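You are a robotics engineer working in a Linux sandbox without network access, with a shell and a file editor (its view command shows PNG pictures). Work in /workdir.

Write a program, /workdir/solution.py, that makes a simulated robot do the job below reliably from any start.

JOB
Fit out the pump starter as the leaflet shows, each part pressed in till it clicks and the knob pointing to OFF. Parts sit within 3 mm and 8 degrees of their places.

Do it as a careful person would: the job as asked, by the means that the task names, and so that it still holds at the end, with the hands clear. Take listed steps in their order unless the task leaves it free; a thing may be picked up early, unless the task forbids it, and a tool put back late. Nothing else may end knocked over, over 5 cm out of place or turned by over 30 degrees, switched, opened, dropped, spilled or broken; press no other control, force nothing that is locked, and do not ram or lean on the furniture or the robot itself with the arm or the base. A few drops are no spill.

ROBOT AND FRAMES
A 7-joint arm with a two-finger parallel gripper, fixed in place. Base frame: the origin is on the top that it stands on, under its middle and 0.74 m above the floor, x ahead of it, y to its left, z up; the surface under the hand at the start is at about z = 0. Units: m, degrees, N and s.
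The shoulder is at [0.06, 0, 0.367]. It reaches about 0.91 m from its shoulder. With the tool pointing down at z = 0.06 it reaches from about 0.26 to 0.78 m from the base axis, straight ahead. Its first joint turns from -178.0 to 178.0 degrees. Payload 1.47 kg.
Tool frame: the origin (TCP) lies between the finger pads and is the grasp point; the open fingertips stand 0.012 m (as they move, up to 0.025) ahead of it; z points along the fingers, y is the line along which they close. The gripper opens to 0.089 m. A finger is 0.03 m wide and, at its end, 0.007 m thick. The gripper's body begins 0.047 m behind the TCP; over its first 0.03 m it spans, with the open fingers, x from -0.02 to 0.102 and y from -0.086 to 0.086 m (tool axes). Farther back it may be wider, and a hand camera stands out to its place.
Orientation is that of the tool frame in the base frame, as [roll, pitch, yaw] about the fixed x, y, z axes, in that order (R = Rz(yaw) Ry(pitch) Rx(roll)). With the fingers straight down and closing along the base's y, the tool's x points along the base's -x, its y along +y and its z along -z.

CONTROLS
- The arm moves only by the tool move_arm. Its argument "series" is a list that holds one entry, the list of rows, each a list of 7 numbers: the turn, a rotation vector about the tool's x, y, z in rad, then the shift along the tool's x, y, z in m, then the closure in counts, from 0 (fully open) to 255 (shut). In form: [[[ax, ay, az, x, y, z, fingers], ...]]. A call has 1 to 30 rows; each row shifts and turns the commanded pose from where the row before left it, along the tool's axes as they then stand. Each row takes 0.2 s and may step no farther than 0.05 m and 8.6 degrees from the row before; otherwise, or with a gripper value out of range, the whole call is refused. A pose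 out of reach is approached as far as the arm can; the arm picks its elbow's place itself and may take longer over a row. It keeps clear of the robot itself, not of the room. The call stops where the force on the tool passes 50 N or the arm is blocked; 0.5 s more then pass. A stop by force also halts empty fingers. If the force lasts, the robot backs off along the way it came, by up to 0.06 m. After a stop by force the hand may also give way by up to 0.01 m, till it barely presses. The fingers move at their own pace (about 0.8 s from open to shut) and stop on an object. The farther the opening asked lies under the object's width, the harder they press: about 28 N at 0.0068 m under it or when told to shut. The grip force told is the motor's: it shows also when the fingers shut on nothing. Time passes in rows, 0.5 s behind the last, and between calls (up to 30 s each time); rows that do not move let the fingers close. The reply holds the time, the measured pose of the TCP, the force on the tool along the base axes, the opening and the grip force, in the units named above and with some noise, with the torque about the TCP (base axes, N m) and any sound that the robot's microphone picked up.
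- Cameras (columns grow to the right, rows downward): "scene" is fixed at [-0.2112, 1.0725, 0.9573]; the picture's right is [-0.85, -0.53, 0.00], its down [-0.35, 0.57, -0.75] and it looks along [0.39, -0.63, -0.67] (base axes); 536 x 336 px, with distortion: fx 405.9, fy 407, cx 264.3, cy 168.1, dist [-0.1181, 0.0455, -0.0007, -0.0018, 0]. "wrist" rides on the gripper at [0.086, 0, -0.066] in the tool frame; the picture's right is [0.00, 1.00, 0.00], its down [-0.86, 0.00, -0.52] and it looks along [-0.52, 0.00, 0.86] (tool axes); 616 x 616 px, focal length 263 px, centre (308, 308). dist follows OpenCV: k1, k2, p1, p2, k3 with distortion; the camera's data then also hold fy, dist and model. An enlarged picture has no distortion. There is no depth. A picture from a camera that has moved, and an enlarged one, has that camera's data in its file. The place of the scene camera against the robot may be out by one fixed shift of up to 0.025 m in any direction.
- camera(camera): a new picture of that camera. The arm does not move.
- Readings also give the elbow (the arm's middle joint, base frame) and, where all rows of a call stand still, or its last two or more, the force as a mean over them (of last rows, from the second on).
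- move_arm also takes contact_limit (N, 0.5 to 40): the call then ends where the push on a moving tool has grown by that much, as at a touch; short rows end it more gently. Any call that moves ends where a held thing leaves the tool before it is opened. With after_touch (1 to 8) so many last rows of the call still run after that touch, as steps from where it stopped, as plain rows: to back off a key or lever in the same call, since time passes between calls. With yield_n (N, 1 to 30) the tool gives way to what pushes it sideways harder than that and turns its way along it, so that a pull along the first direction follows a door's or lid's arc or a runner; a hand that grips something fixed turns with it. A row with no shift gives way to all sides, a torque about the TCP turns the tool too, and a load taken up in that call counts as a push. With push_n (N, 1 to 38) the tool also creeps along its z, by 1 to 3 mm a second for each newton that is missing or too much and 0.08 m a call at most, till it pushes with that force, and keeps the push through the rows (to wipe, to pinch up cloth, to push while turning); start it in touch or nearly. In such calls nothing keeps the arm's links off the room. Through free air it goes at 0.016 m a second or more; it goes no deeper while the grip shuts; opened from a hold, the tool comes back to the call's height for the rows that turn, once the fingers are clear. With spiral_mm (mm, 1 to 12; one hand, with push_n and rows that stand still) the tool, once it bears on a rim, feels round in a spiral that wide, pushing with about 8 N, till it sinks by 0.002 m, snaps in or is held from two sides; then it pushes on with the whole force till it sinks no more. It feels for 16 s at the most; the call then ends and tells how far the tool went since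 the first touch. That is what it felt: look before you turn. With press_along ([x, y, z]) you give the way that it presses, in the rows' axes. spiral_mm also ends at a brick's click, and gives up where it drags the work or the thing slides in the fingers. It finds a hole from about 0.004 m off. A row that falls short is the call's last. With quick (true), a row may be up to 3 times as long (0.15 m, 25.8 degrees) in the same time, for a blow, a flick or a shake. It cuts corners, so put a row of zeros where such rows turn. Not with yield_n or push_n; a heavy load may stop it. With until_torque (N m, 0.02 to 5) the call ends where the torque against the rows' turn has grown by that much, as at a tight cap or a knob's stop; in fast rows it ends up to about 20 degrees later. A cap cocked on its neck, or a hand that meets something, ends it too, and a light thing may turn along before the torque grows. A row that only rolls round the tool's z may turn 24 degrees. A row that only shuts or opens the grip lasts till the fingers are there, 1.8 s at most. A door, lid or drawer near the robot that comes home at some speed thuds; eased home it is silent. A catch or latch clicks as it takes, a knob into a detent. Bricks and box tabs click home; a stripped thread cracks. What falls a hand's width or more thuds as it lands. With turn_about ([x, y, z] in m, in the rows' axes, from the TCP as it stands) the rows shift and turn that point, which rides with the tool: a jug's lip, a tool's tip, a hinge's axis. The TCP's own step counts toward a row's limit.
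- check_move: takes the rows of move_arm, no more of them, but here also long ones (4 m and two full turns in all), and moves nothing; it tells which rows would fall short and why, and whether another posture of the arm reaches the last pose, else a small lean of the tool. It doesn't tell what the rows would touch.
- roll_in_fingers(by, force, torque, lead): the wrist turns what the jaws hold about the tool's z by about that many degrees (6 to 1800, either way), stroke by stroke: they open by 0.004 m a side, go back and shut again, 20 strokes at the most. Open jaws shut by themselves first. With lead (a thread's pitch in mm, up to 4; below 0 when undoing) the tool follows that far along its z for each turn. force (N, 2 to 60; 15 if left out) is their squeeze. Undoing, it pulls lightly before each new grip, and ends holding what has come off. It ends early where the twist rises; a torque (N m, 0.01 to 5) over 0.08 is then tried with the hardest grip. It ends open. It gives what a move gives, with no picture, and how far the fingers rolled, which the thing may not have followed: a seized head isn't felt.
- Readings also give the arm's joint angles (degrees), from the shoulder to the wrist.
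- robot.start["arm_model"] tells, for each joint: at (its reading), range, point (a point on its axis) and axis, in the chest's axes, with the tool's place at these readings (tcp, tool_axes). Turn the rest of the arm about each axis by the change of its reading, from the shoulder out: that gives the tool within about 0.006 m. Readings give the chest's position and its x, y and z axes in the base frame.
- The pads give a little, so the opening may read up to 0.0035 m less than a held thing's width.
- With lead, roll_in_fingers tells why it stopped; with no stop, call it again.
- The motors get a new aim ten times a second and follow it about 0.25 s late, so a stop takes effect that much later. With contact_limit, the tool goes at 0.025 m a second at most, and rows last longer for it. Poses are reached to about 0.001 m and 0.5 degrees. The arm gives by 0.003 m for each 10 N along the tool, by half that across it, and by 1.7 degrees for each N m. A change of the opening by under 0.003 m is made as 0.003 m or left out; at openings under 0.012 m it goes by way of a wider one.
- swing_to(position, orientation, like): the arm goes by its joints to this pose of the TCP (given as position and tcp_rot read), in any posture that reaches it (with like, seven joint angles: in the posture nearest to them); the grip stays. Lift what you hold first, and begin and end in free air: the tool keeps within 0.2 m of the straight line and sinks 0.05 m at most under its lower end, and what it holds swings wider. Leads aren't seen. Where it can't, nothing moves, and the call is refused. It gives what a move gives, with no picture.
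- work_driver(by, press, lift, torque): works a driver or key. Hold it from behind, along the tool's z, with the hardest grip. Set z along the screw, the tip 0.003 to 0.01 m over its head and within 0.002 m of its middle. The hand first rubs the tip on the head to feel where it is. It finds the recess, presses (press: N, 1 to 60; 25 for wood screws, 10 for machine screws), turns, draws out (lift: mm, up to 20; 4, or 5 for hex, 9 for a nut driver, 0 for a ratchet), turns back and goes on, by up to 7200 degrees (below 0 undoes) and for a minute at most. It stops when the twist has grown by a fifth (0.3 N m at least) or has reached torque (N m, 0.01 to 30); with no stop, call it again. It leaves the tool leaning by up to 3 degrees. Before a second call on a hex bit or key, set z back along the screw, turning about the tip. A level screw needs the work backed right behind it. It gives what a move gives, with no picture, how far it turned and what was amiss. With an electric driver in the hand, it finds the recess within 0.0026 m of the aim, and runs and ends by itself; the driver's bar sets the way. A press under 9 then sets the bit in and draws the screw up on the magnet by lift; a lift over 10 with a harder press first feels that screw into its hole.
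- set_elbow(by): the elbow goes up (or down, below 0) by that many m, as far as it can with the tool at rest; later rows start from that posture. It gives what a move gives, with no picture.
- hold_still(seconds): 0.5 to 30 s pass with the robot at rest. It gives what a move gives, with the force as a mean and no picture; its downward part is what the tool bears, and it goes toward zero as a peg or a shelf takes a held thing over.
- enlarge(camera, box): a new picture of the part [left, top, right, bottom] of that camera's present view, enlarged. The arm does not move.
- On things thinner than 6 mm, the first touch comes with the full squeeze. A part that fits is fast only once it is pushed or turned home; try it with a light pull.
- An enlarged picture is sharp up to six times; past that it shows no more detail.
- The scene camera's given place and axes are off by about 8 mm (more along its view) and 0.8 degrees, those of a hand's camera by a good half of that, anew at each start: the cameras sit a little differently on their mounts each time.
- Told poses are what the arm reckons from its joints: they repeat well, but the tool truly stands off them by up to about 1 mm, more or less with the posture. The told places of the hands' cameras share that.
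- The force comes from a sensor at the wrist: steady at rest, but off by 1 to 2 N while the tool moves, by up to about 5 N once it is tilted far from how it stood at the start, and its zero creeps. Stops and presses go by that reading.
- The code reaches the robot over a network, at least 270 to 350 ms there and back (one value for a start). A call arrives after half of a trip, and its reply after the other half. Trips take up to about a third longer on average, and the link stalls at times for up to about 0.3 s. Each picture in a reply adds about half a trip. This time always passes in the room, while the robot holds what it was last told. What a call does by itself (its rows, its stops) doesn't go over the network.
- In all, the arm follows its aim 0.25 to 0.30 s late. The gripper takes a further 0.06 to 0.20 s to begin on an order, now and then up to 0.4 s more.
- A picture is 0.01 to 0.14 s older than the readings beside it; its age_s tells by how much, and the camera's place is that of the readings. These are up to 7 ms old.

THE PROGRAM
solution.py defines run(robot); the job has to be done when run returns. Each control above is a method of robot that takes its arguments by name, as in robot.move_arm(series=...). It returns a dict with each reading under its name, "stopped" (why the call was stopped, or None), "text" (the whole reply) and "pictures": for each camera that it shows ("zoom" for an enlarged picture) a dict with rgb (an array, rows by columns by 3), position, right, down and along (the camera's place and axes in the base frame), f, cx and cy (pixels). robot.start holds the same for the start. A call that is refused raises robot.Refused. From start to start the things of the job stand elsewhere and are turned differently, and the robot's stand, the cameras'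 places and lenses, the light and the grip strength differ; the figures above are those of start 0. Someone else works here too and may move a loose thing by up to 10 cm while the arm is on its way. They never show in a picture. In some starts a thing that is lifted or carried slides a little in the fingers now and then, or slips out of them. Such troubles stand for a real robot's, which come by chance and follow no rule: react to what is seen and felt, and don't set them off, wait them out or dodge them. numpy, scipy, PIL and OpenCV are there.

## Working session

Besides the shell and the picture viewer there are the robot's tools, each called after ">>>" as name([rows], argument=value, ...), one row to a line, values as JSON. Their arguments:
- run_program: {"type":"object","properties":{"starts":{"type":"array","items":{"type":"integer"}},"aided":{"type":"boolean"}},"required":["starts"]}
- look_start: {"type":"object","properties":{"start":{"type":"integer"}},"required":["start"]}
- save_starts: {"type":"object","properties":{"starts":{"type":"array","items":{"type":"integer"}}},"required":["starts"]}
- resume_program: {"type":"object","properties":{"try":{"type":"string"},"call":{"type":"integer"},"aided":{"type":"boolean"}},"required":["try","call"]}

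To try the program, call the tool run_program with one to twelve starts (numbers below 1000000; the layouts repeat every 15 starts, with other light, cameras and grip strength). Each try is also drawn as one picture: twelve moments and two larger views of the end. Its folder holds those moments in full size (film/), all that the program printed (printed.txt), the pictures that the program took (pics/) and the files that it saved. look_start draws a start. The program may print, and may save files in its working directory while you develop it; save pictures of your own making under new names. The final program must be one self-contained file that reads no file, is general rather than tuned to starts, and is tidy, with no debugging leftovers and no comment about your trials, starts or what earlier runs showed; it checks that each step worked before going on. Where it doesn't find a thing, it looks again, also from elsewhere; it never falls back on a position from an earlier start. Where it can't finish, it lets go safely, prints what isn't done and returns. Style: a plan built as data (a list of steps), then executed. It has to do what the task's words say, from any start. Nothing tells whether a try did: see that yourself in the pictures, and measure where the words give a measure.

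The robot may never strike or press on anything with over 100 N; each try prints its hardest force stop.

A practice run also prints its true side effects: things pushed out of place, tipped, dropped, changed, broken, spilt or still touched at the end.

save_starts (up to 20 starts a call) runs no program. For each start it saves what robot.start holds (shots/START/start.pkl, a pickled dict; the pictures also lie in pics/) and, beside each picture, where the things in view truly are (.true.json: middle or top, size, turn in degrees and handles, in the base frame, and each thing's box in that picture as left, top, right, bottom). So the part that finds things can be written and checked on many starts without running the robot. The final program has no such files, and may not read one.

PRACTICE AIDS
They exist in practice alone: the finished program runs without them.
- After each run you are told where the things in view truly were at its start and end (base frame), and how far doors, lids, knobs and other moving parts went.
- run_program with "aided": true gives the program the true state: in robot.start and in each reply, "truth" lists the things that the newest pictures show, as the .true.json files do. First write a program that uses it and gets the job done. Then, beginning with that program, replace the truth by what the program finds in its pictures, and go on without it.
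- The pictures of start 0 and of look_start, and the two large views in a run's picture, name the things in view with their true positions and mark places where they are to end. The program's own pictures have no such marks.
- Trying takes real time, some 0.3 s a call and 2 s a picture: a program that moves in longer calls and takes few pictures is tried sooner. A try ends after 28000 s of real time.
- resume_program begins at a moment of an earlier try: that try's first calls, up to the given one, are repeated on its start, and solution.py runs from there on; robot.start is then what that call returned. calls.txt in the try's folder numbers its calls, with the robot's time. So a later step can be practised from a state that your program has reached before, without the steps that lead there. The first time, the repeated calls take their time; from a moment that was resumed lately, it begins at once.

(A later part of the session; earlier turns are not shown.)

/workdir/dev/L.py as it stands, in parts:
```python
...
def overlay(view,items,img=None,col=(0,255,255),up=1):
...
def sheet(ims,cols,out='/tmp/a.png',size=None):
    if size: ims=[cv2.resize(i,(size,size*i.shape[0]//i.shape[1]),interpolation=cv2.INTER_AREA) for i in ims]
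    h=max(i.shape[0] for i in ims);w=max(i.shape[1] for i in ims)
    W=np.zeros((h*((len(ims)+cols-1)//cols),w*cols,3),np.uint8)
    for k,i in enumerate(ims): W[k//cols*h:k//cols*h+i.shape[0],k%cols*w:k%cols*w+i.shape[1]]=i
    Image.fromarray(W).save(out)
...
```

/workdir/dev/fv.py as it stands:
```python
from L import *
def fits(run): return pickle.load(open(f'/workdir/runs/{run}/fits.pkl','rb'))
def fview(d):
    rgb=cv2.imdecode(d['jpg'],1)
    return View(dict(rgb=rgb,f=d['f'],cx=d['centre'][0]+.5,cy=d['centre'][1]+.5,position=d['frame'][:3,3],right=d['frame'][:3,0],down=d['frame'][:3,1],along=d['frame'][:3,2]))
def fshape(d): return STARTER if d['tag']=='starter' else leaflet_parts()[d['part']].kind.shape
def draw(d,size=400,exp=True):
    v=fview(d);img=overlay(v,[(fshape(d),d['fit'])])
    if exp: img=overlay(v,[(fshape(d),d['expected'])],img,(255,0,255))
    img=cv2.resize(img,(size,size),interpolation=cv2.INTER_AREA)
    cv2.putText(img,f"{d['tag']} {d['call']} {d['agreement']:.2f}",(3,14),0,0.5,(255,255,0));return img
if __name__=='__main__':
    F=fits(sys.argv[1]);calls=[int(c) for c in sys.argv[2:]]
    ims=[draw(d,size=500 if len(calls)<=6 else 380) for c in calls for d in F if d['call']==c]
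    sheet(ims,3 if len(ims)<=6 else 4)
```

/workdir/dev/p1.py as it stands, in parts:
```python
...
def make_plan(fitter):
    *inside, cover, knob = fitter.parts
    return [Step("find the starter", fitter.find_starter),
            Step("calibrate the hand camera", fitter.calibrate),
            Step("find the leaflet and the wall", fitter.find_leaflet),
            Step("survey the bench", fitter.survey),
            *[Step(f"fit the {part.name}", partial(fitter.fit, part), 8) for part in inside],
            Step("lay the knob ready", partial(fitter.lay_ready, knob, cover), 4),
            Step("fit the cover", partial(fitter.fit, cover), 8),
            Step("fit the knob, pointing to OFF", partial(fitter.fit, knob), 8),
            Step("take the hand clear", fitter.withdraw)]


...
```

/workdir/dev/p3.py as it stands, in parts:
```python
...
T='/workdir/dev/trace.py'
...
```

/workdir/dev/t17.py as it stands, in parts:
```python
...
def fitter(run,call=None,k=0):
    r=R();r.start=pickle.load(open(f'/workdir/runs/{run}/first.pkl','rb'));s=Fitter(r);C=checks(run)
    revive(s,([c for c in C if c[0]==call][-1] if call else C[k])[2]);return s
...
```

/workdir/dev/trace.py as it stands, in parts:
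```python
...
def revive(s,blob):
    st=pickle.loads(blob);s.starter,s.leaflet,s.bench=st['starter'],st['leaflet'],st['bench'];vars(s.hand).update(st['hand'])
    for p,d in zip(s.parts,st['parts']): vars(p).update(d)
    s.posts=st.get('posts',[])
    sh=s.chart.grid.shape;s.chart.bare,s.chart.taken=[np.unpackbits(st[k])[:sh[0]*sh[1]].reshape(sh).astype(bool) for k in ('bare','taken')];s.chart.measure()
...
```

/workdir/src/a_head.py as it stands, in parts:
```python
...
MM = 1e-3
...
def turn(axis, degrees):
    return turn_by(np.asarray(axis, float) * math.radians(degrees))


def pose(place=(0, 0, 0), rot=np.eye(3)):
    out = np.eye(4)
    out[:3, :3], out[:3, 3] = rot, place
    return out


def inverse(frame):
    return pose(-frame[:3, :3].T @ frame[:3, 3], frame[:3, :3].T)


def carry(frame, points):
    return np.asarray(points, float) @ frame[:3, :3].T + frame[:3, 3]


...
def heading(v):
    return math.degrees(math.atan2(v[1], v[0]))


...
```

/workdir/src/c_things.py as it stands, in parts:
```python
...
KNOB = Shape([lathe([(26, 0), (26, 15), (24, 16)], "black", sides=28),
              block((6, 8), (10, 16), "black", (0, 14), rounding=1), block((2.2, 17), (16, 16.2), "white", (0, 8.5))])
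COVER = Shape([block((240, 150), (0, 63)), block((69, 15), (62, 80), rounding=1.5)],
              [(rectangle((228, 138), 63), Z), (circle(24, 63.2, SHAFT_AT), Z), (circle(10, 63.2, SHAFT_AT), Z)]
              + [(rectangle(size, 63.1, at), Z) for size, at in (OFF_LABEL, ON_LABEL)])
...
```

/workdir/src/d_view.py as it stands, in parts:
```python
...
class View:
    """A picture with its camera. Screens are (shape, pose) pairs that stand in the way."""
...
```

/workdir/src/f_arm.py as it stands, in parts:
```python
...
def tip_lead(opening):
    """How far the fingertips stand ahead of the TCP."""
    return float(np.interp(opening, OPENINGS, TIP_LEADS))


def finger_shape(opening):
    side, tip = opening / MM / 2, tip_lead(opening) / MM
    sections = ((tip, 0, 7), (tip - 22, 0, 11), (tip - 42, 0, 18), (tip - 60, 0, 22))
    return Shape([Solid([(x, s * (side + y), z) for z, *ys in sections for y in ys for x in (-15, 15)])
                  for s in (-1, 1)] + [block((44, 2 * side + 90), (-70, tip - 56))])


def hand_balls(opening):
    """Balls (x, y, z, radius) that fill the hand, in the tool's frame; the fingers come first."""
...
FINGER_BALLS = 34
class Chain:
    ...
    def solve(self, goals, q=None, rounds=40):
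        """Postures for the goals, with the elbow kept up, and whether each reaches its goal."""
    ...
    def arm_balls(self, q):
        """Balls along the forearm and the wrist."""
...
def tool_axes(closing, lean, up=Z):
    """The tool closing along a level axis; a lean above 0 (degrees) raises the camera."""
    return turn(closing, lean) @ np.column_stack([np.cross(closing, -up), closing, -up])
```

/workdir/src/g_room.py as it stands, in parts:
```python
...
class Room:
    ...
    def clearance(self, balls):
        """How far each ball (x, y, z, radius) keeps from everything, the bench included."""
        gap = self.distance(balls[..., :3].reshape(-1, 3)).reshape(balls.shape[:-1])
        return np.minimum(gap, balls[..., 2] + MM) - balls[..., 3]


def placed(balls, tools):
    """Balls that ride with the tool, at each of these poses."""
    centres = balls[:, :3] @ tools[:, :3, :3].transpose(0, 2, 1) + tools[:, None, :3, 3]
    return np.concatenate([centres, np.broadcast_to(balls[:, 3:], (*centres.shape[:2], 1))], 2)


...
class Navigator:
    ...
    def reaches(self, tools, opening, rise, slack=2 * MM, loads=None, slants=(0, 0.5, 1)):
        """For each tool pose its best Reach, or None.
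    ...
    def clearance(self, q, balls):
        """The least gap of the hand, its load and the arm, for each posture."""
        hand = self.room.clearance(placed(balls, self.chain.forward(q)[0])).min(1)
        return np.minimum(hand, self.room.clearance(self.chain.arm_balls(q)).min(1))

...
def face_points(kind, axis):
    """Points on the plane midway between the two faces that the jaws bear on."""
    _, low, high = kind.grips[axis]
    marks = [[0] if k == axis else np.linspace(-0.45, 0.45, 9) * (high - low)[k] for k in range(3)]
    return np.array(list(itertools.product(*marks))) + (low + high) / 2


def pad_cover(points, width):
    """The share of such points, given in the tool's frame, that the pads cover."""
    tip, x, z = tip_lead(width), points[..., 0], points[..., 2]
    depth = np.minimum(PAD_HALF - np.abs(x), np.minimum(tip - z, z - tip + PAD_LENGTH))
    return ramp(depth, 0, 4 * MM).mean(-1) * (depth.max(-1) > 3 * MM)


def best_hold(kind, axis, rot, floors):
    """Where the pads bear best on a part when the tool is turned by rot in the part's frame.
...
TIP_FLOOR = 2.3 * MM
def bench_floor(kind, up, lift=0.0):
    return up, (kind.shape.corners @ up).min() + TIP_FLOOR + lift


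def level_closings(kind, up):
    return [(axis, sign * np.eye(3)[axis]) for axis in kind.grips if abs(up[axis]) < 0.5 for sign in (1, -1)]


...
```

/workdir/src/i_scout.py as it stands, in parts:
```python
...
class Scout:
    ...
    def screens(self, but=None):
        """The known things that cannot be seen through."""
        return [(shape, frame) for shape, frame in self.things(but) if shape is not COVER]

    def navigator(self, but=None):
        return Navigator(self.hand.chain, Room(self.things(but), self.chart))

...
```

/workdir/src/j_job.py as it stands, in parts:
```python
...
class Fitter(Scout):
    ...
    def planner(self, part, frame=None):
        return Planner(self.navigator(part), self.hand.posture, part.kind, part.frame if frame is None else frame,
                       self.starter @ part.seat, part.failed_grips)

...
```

```bash
cd /workdir/dev; for r in 0 1 8; do grep -A14 "== [fs].* fuse" ../runs/024_start$r/trace.txt | grep -e "->" -e move | cut -c1-130; done; sed -n 42,123p ../src/f_arm.py; grep -n "def tool_axes" -A8 ../src/*.py
```

```text
 move #432 SEAT -25>-25 w51 skew0 c2.9 from [0.26 0.55] to [0.29 0.26]
     8.7:-0 6.4:0 5.3:6 4.6:10 3.1:12 0.1:10* -> CLICK [0.27 -0.40 0.14 0.19 -0.26 -0.56] F [-0.2 -0.1  1.2]
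 move #481 SEAT -12>-12 w51 skew0 c1.9 from [0.19 0.27] to [0.29 0.23]
     8.7:-0 6.7:2 5.7:6 4.8:10 2.8:10 0.5:10* -> CLICK [0.36 0.06 0.51 0.30 -0.16 -0.35] F [ 0.  -0.3  0.9]
 move #530 bench 0>0 w28 skew0 c1.2 from [0.58 0.44] to [0.5 0.4]
 move #404 SEAT 25>25 w51 skew0 c2.5 from [ 0.6  -0.14] to [ 0.51 -0.24]
     8.4:-0 6.4:1 5.6:4 4.6:8 2.9:8 0.3:7* -> CLICK [-0.25 -0.06 -0.24 -0.08 -0.08 0.06] F [0.  0.6 0.4]
 move #452 bench 12>12 w14 skew0 c2.2 from [ 0.76 -0.24] to [ 0.63 -0.13]
 move #468 SEAT 0>0 w51 skew0 c1.5 from [ 0.63 -0.13] to [ 0.48 -0.24]
     8.6:0 6.0:0 5.6:4 5.1:8(4) 4.8:10 3.7:12 3.6:18(4) 0.5:14* -> CLICK [-0.64 -0.16 -0.09 -0.36 -0.42 0.01] F [ 0.2 -0.5  0. ]
 move #453 SEAT 25>25 w51 skew0 c3.2 from [ 0.33 -0.41] to [ 0.41 -0.24]
     8.6:0 6.7:2 6.0:6 5.4:10 3.6:11 0.5:8* -> CLICK [-0.71 -0.25 0.48 -0.33 -0.22 -0.16] F [-0.8  0.2  0.1]
 move #511 SEAT 0>-0 w51 skew0 c1.3 from [ 0.62 -0.11] to [ 0.38 -0.24]
     8.5:0 6.5:1 6.0:5 5.4:10 4.1:12 4.0:17 1.1:14* -> CLICK [0.72 -0.37 0.26 -0.37 -0.32 -0.05] F [ 1.6 -0.8 -1.6]
 move #555 bench -25>65 w30 skew0 c2.3 from [ 0.63 -0.24] to [ 0.61 -0.24]
class Chain:
    """Forward and inverse kinematics, for many postures at a time."""

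    def __init__(self, start):
        model, chest = start["arm_model"], np.array(start["chest position"])
        self.zero = np.radians(model["at"])
        self.points = np.array(model["point"]) + chest
        self.axes = np.array([unit(np.array(a)) for a in model["axis"]])
        self.tool = reply_pose(start)
        low, high = (np.array(model["range"]) + [4, -4]).T
        self.low = np.radians(np.maximum(low, [-180, -60, -70, 12, -180, -180, -180]))
        self.high = np.radians(np.minimum(high, [180, 180, 70, 180, 180, 180, 180]))
        self.skews = np.array([np.cross(np.eye(3), a) for a in self.axes])

    def forward(self, q):
        """Tool poses, and each joint's point and axis."""
        n = len(q)
        rot, place = np.tile(np.eye(3), (n, 1, 1)), np.zeros((n, 3))
        points, axes = np.empty((n, 7, 3)), np.empty((n, 7, 3))
        for j, skew in enumerate(self.skews):
            points[:, j], axes[:, j] = rot @ self.points[j] + place, rot @ self.axes[j]
            a = (q[:, j] - self.zero[j])[:, None, None]
            rot = rot @ (np.eye(3) + np.sin(a) * skew + (1 - np.cos(a)) * (skew @ skew))
            place = points[:, j] - rot @ self.points[j]
        tools = np.tile(np.eye(4), (n, 1, 1))
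        tools[:, :3, :3], tools[:, :3, 3] = rot @ self.tool[:3, :3], rot @ self.tool[:3, 3] + place
        return tools, points, axes

    def seeds(self, goals):
        """Elbow-up postures near the goals, with the last joint turned to suit."""
        wrist = goals[:, :3, 3] - 0.2 * goals[:, :3, 2] - SHOULDER
        far = np.hypot(wrist[:, 0], wrist[:, 1])
        q = np.zeros((len(goals), 7))
        q[:, 0] = np.arctan2(wrist[:, 1], wrist[:, 0])
        q[:, 1] = np.interp(far, [0.2, 0.5, 0.7], [0.1, 0.6, 1.2])
        q[:, 3] = np.interp(far, [0.2, 0.5, 0.7], [2.5, 1.8, 0.9])
        q[:, 5] = np.pi - q[:, 1] - q[:, 3]
        tools = self.forward(q)[0]
        rest = tools[:, :3, :3].transpose(0, 2, 1) @ goals[:, :3, :3]
        q[:, 6] = np.arctan2(rest[:, 1, 0] - rest[:, 0, 1], rest[:, 0, 0] + rest[:, 1, 1])
        return q

    def solve(self, goals, q=None, rounds=40):
        """Postures for the goals, with the elbow kept up, and whether each reaches its goal."""
        goals = np.asarray(goals)
        q = np.clip(self.seeds(goals) if q is None else np.broadcast_to(q, (len(goals), 7)), self.low, self.high)
        for k in range(rounds + 1):
            tools, points, axes = self.forward(q)
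            twist = Rotation.from_matrix(goals[:, :3, :3] @ tools[:, :3, :3].transpose(0, 2, 1)).as_rotvec()
            miss = np.c_[goals[:, :3, 3] - tools[:, :3, 3], 0.25 * twist]
            if k == rounds:
                return q, np.linalg.norm(miss, axis=1) < 0.7 * MM
            slopes = np.concatenate([np.cross(axes, tools[:, None, :3, 3] - points), 0.25 * axes], 2)
            wish = np.zeros_like(q)
            if k < rounds - 8:
                wish[:, 2], wish[:, 4] = -0.4 * q[:, 2], -0.05 * q[:, 4]
            for _ in range(2):
                rest = miss - (wish[:, None] @ slopes)[:, 0]
                normal = slopes.transpose(0, 2, 1) @ slopes + 2e-4 * np.eye(6)
                step = wish + (slopes @ np.linalg.solve(normal, rest[..., None]))[..., 0]
                slopes = slopes * np.where(step > 0, q < self.high, q > self.low)[..., None]
            step *= 0.35 / np.maximum(np.abs(step).max(1, keepdims=True), 0.35)
            q = np.clip(q + step, self.low, self.high)

    def arm_balls(self, q):
        """Balls along the forearm and the wrist."""
        tools, points, _ = self.forward(q)
        elbow, wrist, last = points[:, 3], points[:, 5], points[:, 6]
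        parts = [(elbow + t * (wrist - elbow), 0.075) for t in (0, 0.25, 0.5, 0.75, 1)]
        parts += [(last - 0.097 * tools[:, :3, 2], 0.058)]
        return np.stack([np.c_[p, np.full(len(q), r)] for p, r in parts], 1)


def reply_pose(reply):
    return pose(reply["position"], Rotation.from_euler("xyz", reply["tcp_rot"], degrees=True).as_matrix())


def tool_axes(closing, lean, up=Z):
    """The tool closing along a level axis; a lean above 0 (degrees) raises the camera."""
    return turn(closing, lean) @ np.column_stack([np.cross(closing, -up), closing, -up])


../src/f_arm.py:119:def tool_axes(closing, lean, up=Z):
../src/f_arm.py-120-    """The tool closing along a level axis; a lean above 0 (degrees) raises the camera."""
../src/f_arm.py-121-    return turn(closing, lean) @ np.column_stack([np.cross(closing, -up), closing, -up])
../src/f_arm.py-122-
../src/f_arm.py-123-
```

```bash
cd /workdir/dev; cat > t27.py <<'EOF'
from t17 import *
s=fitter('024_start3',449);p=s.parts[5];P=s.planner(p);kind=p.kind;nav=P.navigator
print(p.frame[:3,3],heading(p.frame[:3,2]),P.up)
for axis,closing in level_closings(kind,P.up):
  width=kind.grips[axis][0]
  for tilt,twist in [(0,0),(0,-15),(0,15),(0,-28),(0,28),(0,-38),(0,38),(-24,0),(24,0),(-40,0),(40,0),(-20,-28),(-20,28),(20,-28),(20,28)]:
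    o=[]
    for ln in (-60,-48,-36,-24,-12,0,12,24,36,48,60):
        hold,cover=best_hold(kind,axis,tool_axes(closing,ln,P.up),[bench_floor(kind,p.frame[2,:3])])
        across=np.cross(P.up,np.eye(3)[axis]);rot=turn(P.up,twist)@turn(across,tilt);T=p.frame@pose(rot=rot)@inverse(hold)
        tips=placed(hand_balls(width+.014)[:FINGER_BALLS],T[None]);T[2,3]+=max(TIP_FLOOR-MM-(tips[...,2]-tips[...,3]).min(),0)
        c=nav.room.clearance(placed(hand_balls(width+.008),T[None]))[0];q,ok=nav.chain.solve([T])
        arm=nav.room.clearance(nav.chain.arm_balls(q)).min()
        r=nav.reaches([T],width+.008,.05,MM)[0]
        cv=pad_cover(carry(inverse(T)@p.frame@pose(rot=rot),face_points(kind,axis)),width)
        o.append('   h ' if c[FINGER_BALLS:].min()<.006 else '  ik ' if not ok[0] else '   a ' if arm<.01 else '   r ' if not r else '%.2f '%cv)
    if any(x[0]!=' ' for x in o): print(axis,int(closing.sum()),'%3d %3d'%(tilt,twist),*o)
EOF
OMP_NUM_THREADS=1 python3 t27.py
```

```text
[0.17 0.09 0.01] -16.135933825640763 [0. 1. 0.]
0 1   0   0    h     h     h     h     h     h     h     h  0.07  0.08  0.10 
0 1   0 -15    h     h     h     h     h     h     h     h  0.07  0.08  0.10 
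0 1   0  15    h     h     h     h     h     h     h     h  0.07  0.08     a 
0 1   0 -28    h     h     h     h     h     h     h     h     r  0.08  0.10 
0 1   0  28    h     h     h     h     h     h     h     h  0.07  0.08     a 
0 1   0 -38    h     h     h     h     h     h     h     h     a  0.08  0.10 
0 1   0  38    h     h     h     h     h     h     h     h  0.07     a     a 
0 1 -24   0    h     h     h     h     h     h     h     h     h  0.00  0.00 
0 1  24   0    h     h     h     h     h     h     h     h  0.00  0.00     a 
0 1 -40   0    h     h     h     h     h     h     h     h     h     h  0.00 
0 1 -20 -28    h     h     h     h     h     h     h     h     h     h  0.00 
0 1 -20  28    h     h     h     h     h     h     h     h  0.00  0.00     a 
0 1  20 -28    h     h     h     h     h     h     h  0.00  0.00  0.00  0.00 
0 1  20  28    h     h     h     h     h     h     h     h  0.00     a     h 
0 -1   0 -15    h     h  0.07     a     h     h     h     h     h     h     h 
0 -1   0  38    h     h  0.07     a     a     h     h     h     h     h     h 
0 -1 -24   0    h     h  0.00     a     h     h     h     h     h     h     h 
0 -1  24   0    h     h     h  0.00  0.00     h     h     h     h     h     h 
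0 -1 -40   0    h     h  0.00     h     h     h     h     h     h     h     h 
0 -1  40   0    h     h     h     a  0.00     h     h     h     h     h     h 
0 -1  20 -28    h     h  0.00  0.00     a     h     h     h     h     h     h 
0 -1  20  28    h     h  0.00  0.00     a     h     h     h     h     h     h 
2 1   0 -38    h     h  0.44     h     h     h     h     h     h     h     h 
2 1  40   0    h     a     a  0.00  0.00  0.00  0.00  0.00  0.00     h     h 
2 1  20 -28    h     h  0.00  0.00     h     h     h     h     h     h     h 
2 -1   0 -38    h     h     h     h     h     h     h     h  0.44     a     h 
2 -1  40   0    h     h     h  0.00  0.00  0.00  0.00  0.00     a     h     h 
2 -1  20 -28    h     h     h     h     h     h     h  0.00  0.00     a     h 
```

```bash
cd /workdir/dev; for r in 1 8; do echo "#### $r"; awk '/== cover/{f=1} f' ../runs/024_start$r/trace.txt | grep -v "POSTURE\|  hold\|first\|== \|press\|starter #" | cut -c1-165 | sed 's/fit the knob, pointing to OFF//' | head -62; done
```

```text
#### 1
 move #768 SEAT 0>0 w15 skew0 c0.3 from [ 0.13 -0.33] to [ 0.42 -0.27]
  confirm #772 a0.99 s0.85 [0.55 -0.24 -0.30 0.11 -0.08 0.00]
  DROP #781
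  SETBACK #781 fit the cover dropped for practice
  LOSE cover #785 [ 0.58 -0.39  0.14]
  TILTED #803 a0.89 s0.99 up [-0.   -0.46  0.89] at [ 0.55 -0.35  0.03] near [ 0.58 -0.39  0.05] 3s
 move #803 bench -11>-12 w15 skew0 c2.7 from [ 0.55 -0.35] to [ 0.68 -0.07]
  confirm #807 a0.96 s0.76 [-0.15 -0.06 -0.13 0.10 0.18 0.01]
 move #819 SEAT 0>-0 w15 skew0 c0.2 from [ 0.68 -0.07] to [ 0.42 -0.27]
  confirm #822 a0.95 s0.88 [0.39 0.86 -0.00 -0.03 -0.09 -0.05]
  DROP #831
  SETBACK #831 fit the cover dropped for practice
  LOSE cover #835 [ 0.49 -0.22  0.15]
  TILTED #852 a0.86 s0.99 up [-0.    0.27  0.96] at [ 0.54 -0.28  0.02] near [ 0.49 -0.22  0.05] 3s
 move #852 SEAT 0>0 w15 skew0 c0.4 from [ 0.54 -0.28] to [ 0.42 -0.27]
  confirm #855 a0.93 s0.81 [-0.04 -0.42 -0.11 -0.01 0.06 -0.02]
  DROP #865
  SETBACK #865 fit the cover dropped for practice
  LOSE cover #869 [ 0.31 -0.22  0.15]
  TILTED #887 a0.93 s1.00 up [-0.    0.21  0.98] at [ 0.29 -0.19  0.02] near [ 0.31 -0.22  0.05] 3s
 move #887 bench -35>-36 w15 skew0 c3.4 from [ 0.29 -0.19] to [0.32 0.06]
  confirm #891 a0.94 s0.67 [-0.43 -0.41 -0.46 -0.32 -0.01 0.08]
 move #905 SEAT 25>25 w15 skew0 c1.2 from [0.32 0.06] to [ 0.42 -0.27]
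  confirm #911 a0.96 s0.72 [-0.48 -0.39 0.09 0.07 -0.15 0.21]
     6.6:0 4.7:0 1.8:0 1.2:5 1.2:10 1.1:16 1.0:22(4) 0.9:26 0.6:29 -0.5:32* -> CLICK [0.01 0.46 -0.49 -0.30 -1.22 -0.13] F [-0.1  0.3  3.9]
  inspect #942 a0.96 s0.71 [0.04 0.05 0.20 0.15 -0.05 0.08]
 move #962 SEAT 0>0 w26 skew0 c1.3 from [ 0.37 -0.13] to [ 0.33 -0.24]
  confirm #966 a0.99 s1.00 [-0.17 0.04 -0.50 0.10 -0.06 -0.18]
   #968 t1481 move_arm stopped in row 10: FORCE F [-0.6, 1.2, 0.3]
  SETBACK #970  the fingers met something
 move #974 SEAT -0>0 w26 skew0 c1.4 from [ 0.37 -0.13] to [ 0.33 -0.24]
  confirm #977 a0.99 s1.00 [-0.19 0.02 -0.41 0.01 -0.12 0.06]
   #979 t1499 move_arm stopped in row 11: FORCE F [-0.5, 0.4, -0.5]
  SETBACK #981  the fingers met something
 move #984 SEAT 0>-0 w26 skew0 c1.7 from [ 0.37 -0.13] to [ 0.33 -0.24]
  confirm #991 a0.92 s1.00 [0.30 -0.00 -0.19 -0.09 0.04 -0.11]
   #993 t1524 move_arm stopped in row 11: FORCE F [-0.5, 0.9, 0.5]
  DROP #1003
  SETBACK #1003  dropped for practice
  LOSE knob #1007 [ 0.52 -0.22  0.15]
  CHANGE #1023 [-100.24  -48.48   81.32]
  TUMBLED #1023 a0.91 s1.00 share0.96 up [ 0.   -0.01  1.  ] at [ 0.52 -0.22  0.08] 1s
 move #1023 SEAT -0>-0 w26 skew0 c0.3 from [ 0.52 -0.22] to [ 0.33 -0.24]
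  confirm #1027 a0.93 s1.00 [-0.35 -0.04 -0.05 -0.01 0.01 0.35]
  DROP #1035
  SETBACK #1035  dropped for practice
  LOSE knob #1039 [ 0.46 -0.32  0.15]
  CHANGE #1054 [-36.45  39.96  81.66]
  TUMBLED #1054 a0.91 s1.00 share0.87 up [-0.01  0.    1.  ] at [ 0.46 -0.31  0.08] 1s
 move #1054 SEAT -0>0 w26 skew0 c0.3 from [ 0.46 -0.31] to [ 0.33 -0.24]
  confirm #1058 a0.99 s1.00 [-0.27 -0.26 -0.12 0.11 0.22 -0.02]
  DROP #1066
  SETBACK #1066  dropped for practice
  LOSE knob #1070 [ 0.33 -0.25  0.14]
  CHANGE #1089 [47.89 53.29 87.3 ]
  TUMBLED #1089 a0.92 s1.00 share0.96 up [ 0.8  -0.6  -0.01] at [ 0.37 -0.32  0.09] 1s
 move #1089 bench -1>36 w16 skew0 c1.8 from [ 0.37 -0.32] to [ 0.16 -0.42]
  confirm #1094 a0.96 s0.91 [0.03 0.05 0.01 -0.01 -0.28 1.14]
 move #1107 bench -30>60 w31 skew0 c2.7 from [ 0.16 -0.42] to [ 0.12 -0.48]
  LOSE knob #1112 [ 0.16 -0.42  0.01]
  confirm #1112 a0.08 s1.00 [0.88 -1.67 0.05 0.02 0.05 11.30]
  SETBACK #1112  it is not where it was
#### 8
 move #856 SEAT 0>0 w15 skew0 c0.2 from [ 0.03 -0.36] to [ 0.32 -0.27]
  confirm #859 a0.94 s0.87 [0.82 -0.39 -0.56 0.15 -0.11 0.03]
  DROP #868
  SETBACK #868 fit the cover dropped for practice
  LOSE cover #872 [ 0.47 -0.26  0.14]
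  TILTED #891 a0.50 s0.99 up [ 0.05 -0.11  0.99] at [ 0.48 -0.26  0.01] near [ 0.48 -0.26  0.05] 3s
  TILTED #951 a0.52 s1.00 up [ 0.05 -0.16  0.99] at [ 0.48 -0.25  0.02] near [ 0.57 -0.17  0.05] 3s
  TILTED #966 a0.51 s1.00 up [ 0.05 -0.07  1.  ] at [ 0.48 -0.26  0.02] near [ 0.57 -0.37  0.05] 3s
  TILTED #980 a0.51 s0.96 up [ 0.05 -0.11  0.99] at [ 0.48 -0.26  0.01] near [ 0.32 -0.17  0.05] 3s
  TILTED #998 a0.14 s0.97 up [-0.02 -0.18  0.98] at [ 0.32 -0.27  0.02] near [ 0.32 -0.37  0.05] 3s
  TILTED #1013 a0.20 s1.00 up [-0.04  0.39  0.92] at [0.6  0.12 0.1 ] near [0.57 0.03 0.05] 3s
  TILTED #1026 a0.20 s1.00 up [ 0.46 -0.16  0.88] at [0.28 0.11 0.11] near [0.32 0.03 0.05] 3s
  TILTED #1042 a0.18 s0.99 up [0.02 0.88 0.48] at [ 0.99 -0.19  0.07] near [ 0.82 -0.17  0.05] 3s
  TILTED #1057 a0.17 s1.00 up [-0.13 -0.53  0.84] at [ 1.01 -0.35  0.05] near [ 0.82 -0.37  0.05] 3s
  TILTED #1077 a0.18 s0.88 up [ 0.82 -0.32  0.46] at [ 0.14 -0.41  0.13] near [ 0.07 -0.37  0.05] 3s
  TILTED #1093 a0.15 s1.00 up [-0.   -0.59  0.81] at [ 1.   -0.08  0.05] near [0.82 0.03 0.05] 3s
  TILTED #1107 a0.22 s0.86 up [-0.65  0.    0.76] at [-0.12 -0.05  0.09] near [-0.18 -0.17  0.05] 3s
  TILTED #1122 a0.15 s1.00 up [0.54 0.03 0.84] at [-0.19 -0.48  0.07] near [-0.18 -0.37  0.05] 3s
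  SETBACK #1135 fit the cover there is no free way for the arm
  TILTED #1151 a0.49 s0.99 up [ 0.04 -0.11  0.99] at [ 0.48 -0.26  0.01] near [ 0.48 -0.26  0.05] 3s
  TILTED #1211 a0.42 s1.00 up [ 0.05 -0.13  0.99] at [ 0.48 -0.25  0.02] near [ 0.57 -0.17  0.05] 3s
  TILTED #1226 a0.51 s1.00 up [ 0.06 -0.07  1.  ] at [ 0.48 -0.26  0.02] near [ 0.57 -0.37  0.05] 3s
  TILTED #1240 a0.48 s0.96 up [-0.07  0.11  0.99] at [ 0.48 -0.26  0.02] near [ 0.32 -0.17  0.05] 3s
  TILTED #1258 a0.15 s0.96 up [-0.03 -0.17  0.98] at [ 0.32 -0.27  0.02] near [ 0.32 -0.37  0.05] 3s
  TILTED #1273 a0.16 s1.00 up [ 0.14 -0.41  0.9 ] at [0.58 0.12 0.1 ] near [0.57 0.03 0.05] 3s
  TILTED #1286 a0.13 s0.91 up [0.45 0.27 0.85] at [0.28 0.17 0.09] near [0.32 0.03 0.05] 3s
  TILTED #1302 a0.19 s0.99 up [-0.02  0.87  0.49] at [ 0.99 -0.18  0.07] near [ 0.82 -0.17  0.05] 3s
  TILTED #1317 a0.23 s1.00 up [-0.02 -0.85  0.53] at [ 0.9  -0.33  0.09] near [ 0.82 -0.37  0.05] 3s
  TILTED #1337 a0.21 s0.85 up [-0.71  0.43  0.56] at [ 0.13 -0.39  0.15] near [ 0.07 -0.37  0.05] 3s
  TILTED #1353 a0.21 s1.00 up [-0.41 -0.41  0.82] at [0.89 0.07 0.12] near [0.82 0.03 0.05] 3s
  TILTED #1367 a0.16 s0.93 up [-0.32  0.36  0.88] at [-0.22 -0.    0.09] near [-0.18 -0.17  0.05] 3s
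  TILTED #1382 a0.11 s1.00 up [0.42 0.15 0.89] at [-0.22 -0.36  0.1 ] near [-0.18 -0.37  0.05] 3s
  SETBACK #1395 fit the cover there is no free way for the arm
  TILTED #1411 a0.51 s0.99 up [ 0.04 -0.11  0.99] at [ 0.48 -0.26  0.01] near [ 0.48 -0.26  0.05] 3s
  TILTED #1471 a0.39 s0.99 up [ 0.05 -0.12  0.99] at [ 0.48 -0.26  0.02] near [ 0.57 -0.17  0.05] 3s
  TILTED #1486 a0.51 s1.00 up [ 0.06 -0.07  1.  ] at [ 0.48 -0.26  0.02] near [ 0.57 -0.37  0.05] 3s
  TILTED #1500 a0.52 s0.96 up [-0.05  0.11  0.99] at [ 0.48 -0.26  0.01] near [ 0.32 -0.17  0.05] 3s
  TILTED #1518 a0.76 s0.98 up [ 0.05 -0.16  0.99] at [ 0.48 -0.26  0.02] near [ 0.32 -0.37  0.05] 3s
 move #1518 SEAT -3>-0 w15 skew0 c0.2 from [ 0.48 -0.26] to [ 0.32 -0.27]
  confirm #1521 a0.95 s0.79 [0.58 -0.60 -1.52 0.12 -0.07 0.06]
  DROP #1529
  SETBACK #1529 fit the cover dropped for practice
  LOSE cover #1533 [ 0.42 -0.39  0.14]
  TILTED #1553 a0.35 s1.00 up [ 0.   -0.31  0.95] at [ 0.43 -0.31  0.03] near [ 0.42 -0.39  0.05] 3s
  TILTED #1615 a0.58 s0.99 up [-0.    0.35  0.94] at [ 0.43 -0.31  0.03] near [ 0.32 -0.37  0.05] 3s
 move #1615 SEAT -0>0 w15 skew0 c0.8 from [ 0.43 -0.31] to [ 0.32 -0.27]
  confirm #1618 a0.70 s0.79 [0.10 -0.79 0.74 0.89 0.86 0.01]
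  DROP #1629
  SETBACK #1629 fit the cover dropped for practice
  LOSE cover #1633 [ 0.14 -0.34  0.13]
  TILTED #1650 a0.80 s1.00 up [0.07 0.05 1.  ] at [ 0.16 -0.37  0.01] near [ 0.14 -0.34  0.05] 3s
 move #1650 SEAT -4>-0 w15 skew0 c0.7 from [ 0.16 -0.37] to [ 0.32 -0.27]
  confirm #1655 a0.94 s0.77 [0.10 0.06 -0.72 0.06 -0.01 0.09]
     6.6:-0 4.7:-0 2.0:-0 0.8:2 0.6:8 0.4:14 0.3:19 -0.7:23(5)* -> CLICK [0.49 -0.12 -0.72 0.06 -0.02 0.15] F [0.3 0.  0.8]
  inspect #1683 a0.96 s0.84 [0.21 0.18 -0.71 0.27 0.17 -0.04]
 move #1702 SEAT 12>12 w26 skew0 c2.6 from [ 0.31 -0.11] to [ 0.23 -0.24]
  confirm #1706 a0.93 s1.00 [1.37 0.20 -0.83 -0.02 0.16 0.27]
  DROP #1716
  SETBACK #1716  dropped for practice
  LOSE knob #1720 [ 0.23 -0.29  0.15]
  CHANGE #1735 [88.92 16.63 83.03]
  TUMBLED #1735 a0.67 s1.00 share0.93 up [0.05 0.01 1.  ] at [ 0.23 -0.29  0.08] 2s
```

```bash
cd /workdir/dev; for r in 1 8; do echo "#### $r"; awk '/== cover/{f=1} f' ../runs/024_start$r/trace.txt | grep -v "POSTURE\|  hold\|first\|== \|press\|starter #\|DROP" | cut -c1-165 | sed 's/fit the knob, pointing to OFF//' | tail -n $((r==1?10:26)); done; cat > t28.py <<'EOF'
from t17 import *
def unpack(d):
    v=View(dict(rgb=cv2.imdecode(d['jpg'],1),f=d['f'],cx=d['centre'][0]+.5,cy=d['centre'][1]+.5,position=d['frame'][:3,3],right=d['frame'][:3,0],down=d['frame'][:3,1],along=d['frame'][:3,2]));v.tool=d['tool'];return v
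def stray(run,call):
    d=[d for d in pickle.load(open(f'/workdir/runs/{run}/stray.pkl','rb')) if d['call']==call][-1]
    s=fitter(run);revive(s,d['state']);V=[unpack(v) for v in d['views']]
    for v in V: v.screens=[(finger_shape(.089),v.tool),*s.screens()]
    return s,V,d
if __name__=='__main__':
    ims=[]
    for run,call in (('024_start0',887),('024_start8',891),('024_start8',1553)):
        s,V,d=stray(run,call);ims+=[overlay(v,[(COVER,d['fit'])]) for v in V]
    sheet(ims,3,size=430)
EOF
python3 t28.py
```

```text
#### 1
   #1123 t1734 move_arm stopped in row 9: FORCE F [-1.5, -0.5, 1.5]
  SETBACK #1125  the fingers met something
 move #1129 bench -0>-0 w26 skew0 c0.6 from [ 0.16 -0.43] to [ 0.12 -0.39]
  confirm #1133 a0.82 s1.00 [-0.86 2.00 -0.43 0.13 -0.14 -0.28]
 move #1145 bench -25>65 w26 skew0 c2.3 from [ 0.12 -0.39] to [ 0.12 -0.47]
  confirm #1150 a0.65 s1.00 [-1.58 -0.15 -0.48 -0.03 0.17 1.03]
 move #1165 SEAT 0>0 w26 skew0 c0.3 from [ 0.12 -0.47] to [ 0.33 -0.24]
  confirm #1170 a0.58 s1.00 [-0.37 0.50 -0.28 -0.00 -0.00 -1.50]
  SETBACK #1175  the fingers did not close on it
END undone ['', 'take the hand clear'] calls 1176 t 1825.8
#### 8
 move #1846 bench -30>60 w26 skew0 c1.6 from [ 0.1  -0.37] to [ 0.09 -0.37]
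  confirm #1849 a0.92 s1.00 [0.01 -0.96 -1.11 -0.11 -0.25 -4.91]
 move #1863 bench 0>0 w16 skew0 c0.6 from [ 0.09 -0.37] to [ 0.04 -0.39]
  confirm #1869 a0.62 s0.92 [0.24 -2.20 -0.39 0.53 -0.71 4.97]
 move #1881 bench -30>60 w26 skew0 c2.0 from [ 0.04 -0.39] to [ 0.05 -0.39]
  LOSE knob #1886 [ 0.04 -0.39  0.02]
  confirm #1886 a0.17 s1.00 [0.80 -1.75 0.02 0.04 0.02 9.57]
  SETBACK #1886  it is not where it was
  CHANGE #1903
 move #1910 bench -30>60 w26 skew0 c2.6 from [ 0.05 -0.39] to [ 0.07 -0.38]
  confirm #1914 a0.75 s1.00 [-2.06 -1.52 -0.89 -0.01 -0.07 -0.32]
 move #1929 SEAT 12>12 w26 skew0 c0.8 from [ 0.07 -0.38] to [ 0.23 -0.24]
  confirm #1933 a0.57 s1.00 [-0.87 0.39 -0.29 0.03 0.04 -2.42]
  SETBACK #1938  the fingers did not close on it
 move #1941 bench -30>60 w26 skew0 c1.8 from [ 0.07 -0.38] to [ 0.04 -0.45]
  confirm #1945 a0.92 s1.00 [-1.47 -0.91 -1.10 -0.06 -0.31 -1.07]
 move #1960 bench -25>65 w26 skew0 c2.0 from [ 0.04 -0.45] to [ 0.04 -0.47]
  LOSE knob #1966 [ 0.04 -0.45  0.01]
  confirm #1966 a0.21 s1.00 [-0.01 3.20 0.01 0.06 0.01 -13.77]
  SETBACK #1966  it is not where it was
 move #1971 bench -30>60 w26 skew0 c1.6 from [ 0.04 -0.44] to [ 0.01 -0.48]
  confirm #1975 a0.68 s1.00 [-1.06 -1.10 -0.92 0.01 0.05 0.13]
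 move #1990 SEAT 12>12 w26 skew0 c0.9 from [ 0.01 -0.48] to [ 0.23 -0.24]
  confirm #1994 a0.69 s1.00 [-0.62 0.07 -0.96 -0.04 0.22 -18.30]
  SETBACK #1994  it lies a little differently
END undone ['', 'take the hand clear'] calls 1995 t 3119.0
```

View /tmp/a.png

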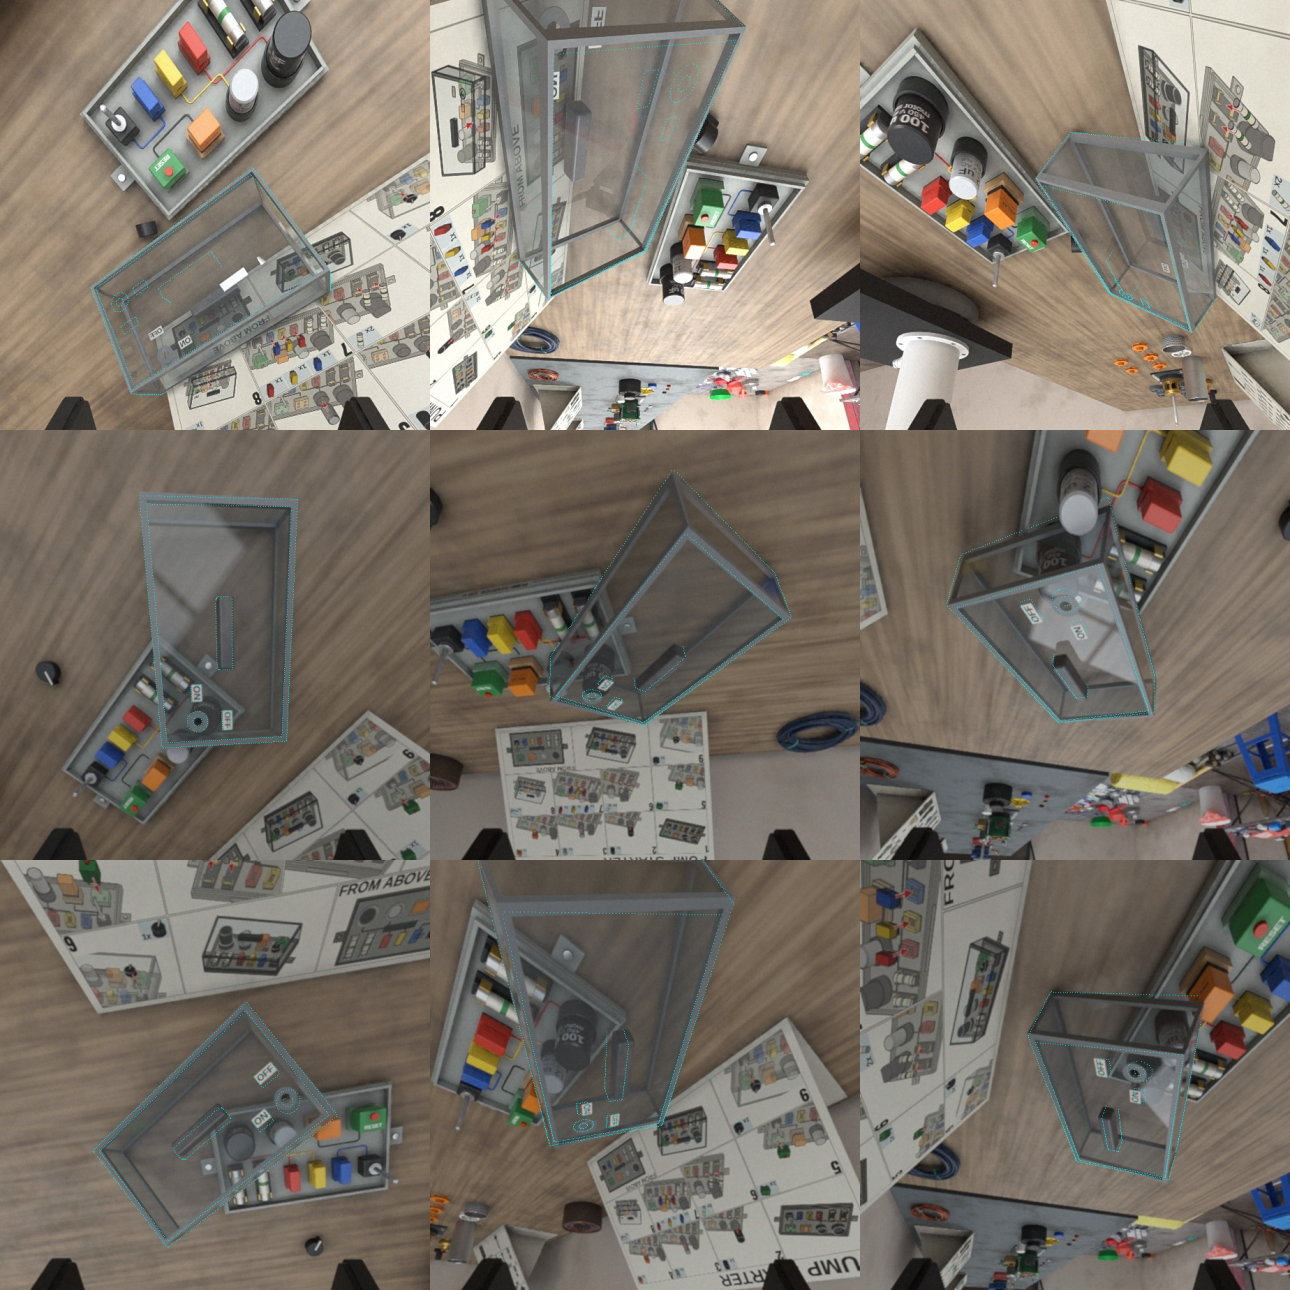

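```bash
cd /workdir/dev; python3 - <<'EOF'
from fv import *
ims=[]
for run,calls in (('024_start1',(1094,1112,1121,1133,1150,1170)),('024_start8',(1849,1869,1886,1914,1933,1945,1966,1975,1994))):
    F=fits(run)
    for d in F:
        if d['tag']=='confirm' and any(abs(d['call']-c)<2 for c in calls):
            v=fview(d);img=overlay(v,[(KNOB,d['fit'])],np.uint8(255*(v.rgb/255)**.55));h=img.shape[0];img=cv2.resize(img[h//5:-h//5,h//5:-h//5],(300,300),interpolation=cv2.INTER_AREA)
            cv2.putText(img,f"{run[-1]} {d['call']} {d['agreement']:.2f} {np.round(d['fit'][2,:3],1)}",(3,14),0,0.45,(255,255,0));ims.append(img)
sheet(ims,5)
EOF
```

```text
(no output)
```

View /tmp/a.png

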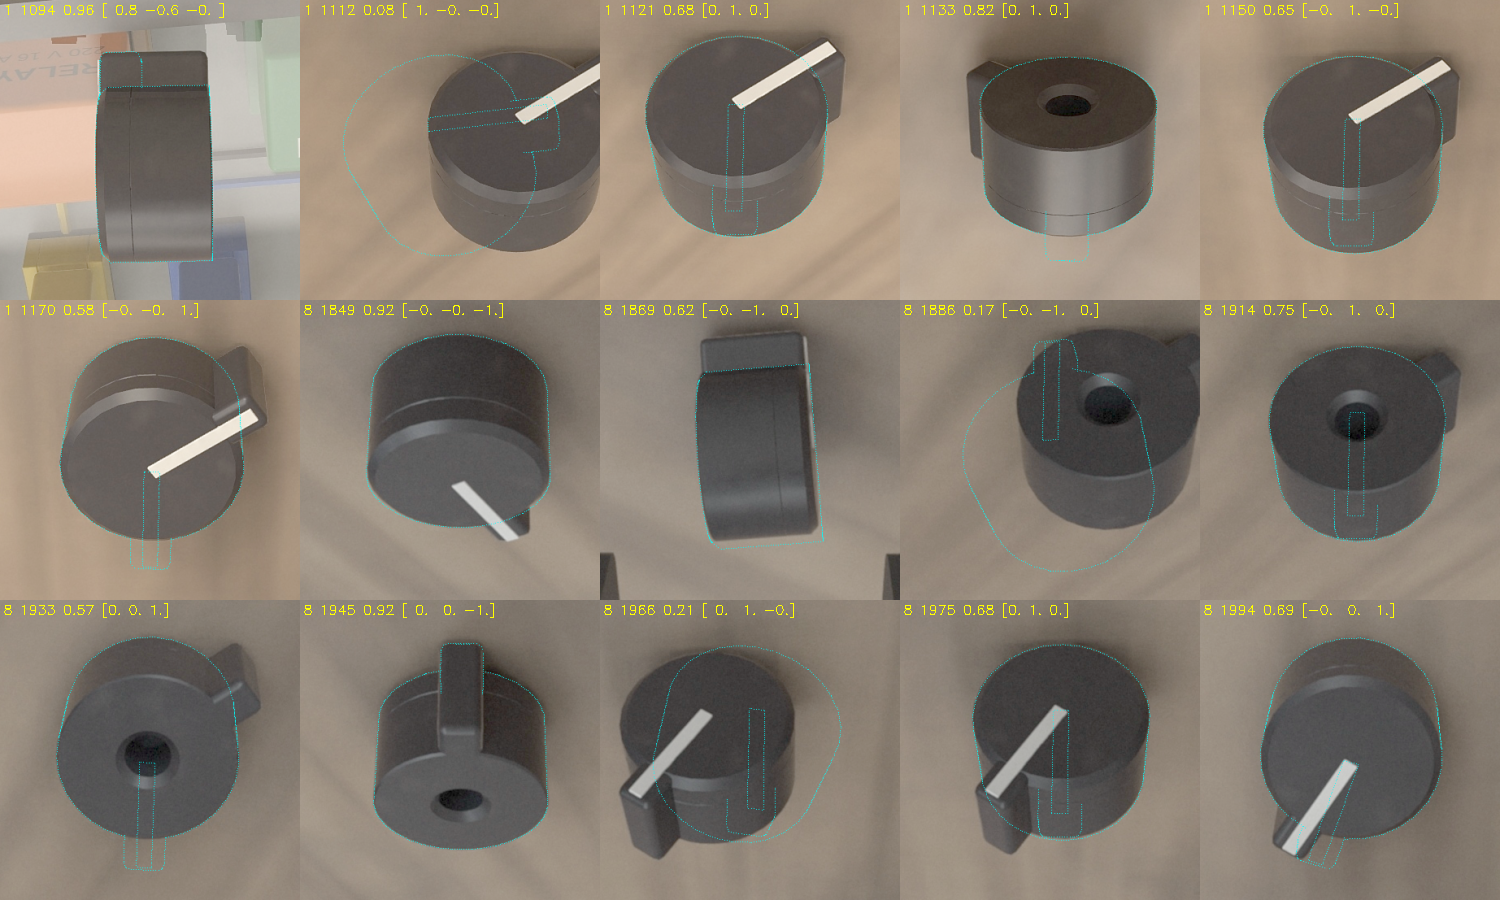

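```bash
cd /workdir/dev; cat > t29.py <<'EOF'
from t17 import *
from fv import fits,draw
F=fits('024_start1');s=fitter('024_start1',962);p=s.parts[10];room=s.navigator(p).room
ims=[]
for c in (966,977,991):
    d=[d for d in F if d['call']==c][0];T=d['tool'].copy();T[2,3]-=.05
    B=hand_balls(d['opening']);cl=room.clearance(placed(B,T[None]))[0];k=np.argsort(cl[34:])[:2]+34
    print(c,'open %.1f'%(d['opening']*1e3),'knob',d['fit'][:3,3]*1e3,'tool',T[:3,3]*1e3,'x',T[:3,0],'tipz %.1f'%((T[2,3]-tip_lead(d['opening']))*1e3),'near',B[k]*1e3,cl[k]*1e3)
print(s.starter[:3,3],s.hand.offset*1e3,s.hand.mount)
EOF
python3 t29.py; grep -B1 -A3 "#968\|#979\|#993" ../runs/024_start1/trace.txt | cut -c1-140 | grep -v SETB | head; sed -n 1,12p ../src/f_arm.py; grep -h "first #" ../runs/024_start1/trace.txt | cut -c1-90 | tail -12
```

```text
966 open 40.0 knob [ 374.52 -130.18   -0.49] tool [ 374.46 -129.92   29.25] x [1.   0.01 0.  ] tipz 5.1 near [[  0.    48.   -68.    16.  ]
 [  0.    38.   -43.86  15.  ]] [10.46 12.18]
977 open 40.0 knob [ 374.56 -130.32   -0.4 ] tool [ 374.82 -130.56   28.95] x [0.94 0.35 0.  ] tipz 4.8 near [[  0.    48.   -68.    16.  ]
 [  0.    38.   -43.86  15.  ]] [12.19 14.12]
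991 open 40.0 knob [ 375.02 -130.49   -0.19] tool [ 374.86 -130.53   29.11] x [-0.94 -0.35  0.  ] tipz 5.0 near [[  0.   -48.   -68.    16.  ]
 [  0.   -38.   -43.86  15.  ]] [11.98 13.99]
[ 0.42 -0.27 -0.  ] [-0.16 -1.54 -0.01] [ 0.   -0.   -0.   -0.01  0.   -0.  ]
  confirm #966 a0.99 s1.00 [-0.17 0.04 -0.50 0.10 -0.06 -0.18]
   #968 t1481 move_arm stopped in row 10: FORCE F [-0.6, 1.2, 0.3]
 move #974 SEAT -0>0 w26 skew0 c1.4 from [ 0.37 -0.13] to [ 0.33 -0.24]
  confirm #977 a0.99 s1.00 [-0.19 0.02 -0.41 0.01 -0.12 0.06]
   #979 t1499 move_arm stopped in row 11: FORCE F [-0.5, 0.4, -0.5]
 move #984 SEAT 0>-0 w26 skew0 c1.7 from [ 0.37 -0.13] to [ 0.33 -0.24]
  confirm #991 a0.92 s1.00 [0.30 -0.00 -0.19 -0.09 0.04 -0.11]
   #993 t1524 move_arm stopped in row 11: FORCE F [-0.5, 0.9, 0.5]
  first #995 a0.88 s0.75 a0 0.88 w25.9 [-0.44 -0.14 2.30 0.07 0.04 -0.74]
  DROP #1003
# ---------------------------------------------------------------------------------------------
# The arm's geometry
# ---------------------------------------------------------------------------------------------

DOWN = np.diag([-1.0, 1, -1])
SHOULDER = np.array([0.06, 0, 0.367])
OPENINGS = np.array([0, 8.1, 16, 26, 36.7, 46.8, 67.5, 88.8]) * MM
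CLOSURES = [255, 230, 210, 180, 150, 120, 60, 0]
TIP_LEADS = np.array([24.6, 25, 25.2, 25.1, 24.5, 23.4, 19.2, 12]) * MM
PAD_HALF, PAD_LENGTH = 15 * MM, 42 * MM


  first #776 a0.98 s0.54 a0 0.98 w15.8 [-0.32 0.08 0.69 -0.02 -0.26 0.03]
  first #811 a0.95 s0.62 a0 0.95 w15.8 [0.29 0.07 0.95 -0.16 0.03 0.00]
  first #826 a0.96 s0.66 a0 0.96 w15.8 [0.34 -0.43 0.84 0.21 0.16 0.06]
  first #859 a0.89 s0.55 a0 0.89 w15.8 [0.05 -0.21 0.58 0.03 0.08 0.08]
  first #895 a0.80 s0.56 a0 0.80 w15.8 [-0.23 -0.13 0.70 -0.24 -0.49 0.13]
  first #915 a0.99 s0.55 a0 0.99 w15.8 [0.99 -0.55 1.09 0.24 -0.17 0.04]
  first #995 a0.88 s0.75 a0 0.88 w25.9 [-0.44 -0.14 2.30 0.07 0.04 -0.74]
  first #1031 a0.91 s0.73 a0 0.91 w25.9 [-0.38 -0.17 -0.13 -0.00 0.04 0.24]
  first #1062 a0.98 s0.73 a0 0.98 w25.9 [0.02 -0.17 -0.37 0.08 0.12 0.09]
  first #1098 a0.50 s0.29 a0 0.50 w15.8 [0.05 0.16 -0.19 -0.03 0.00 -1.07]
  first #1137 a0.71 s0.61 a0 0.71 w25.6 [-0.60 -0.07 3.13 -0.01 0.00 0.69]
  first #1154 a0.39 s0.78 a0 0.39 w25.6 same
```

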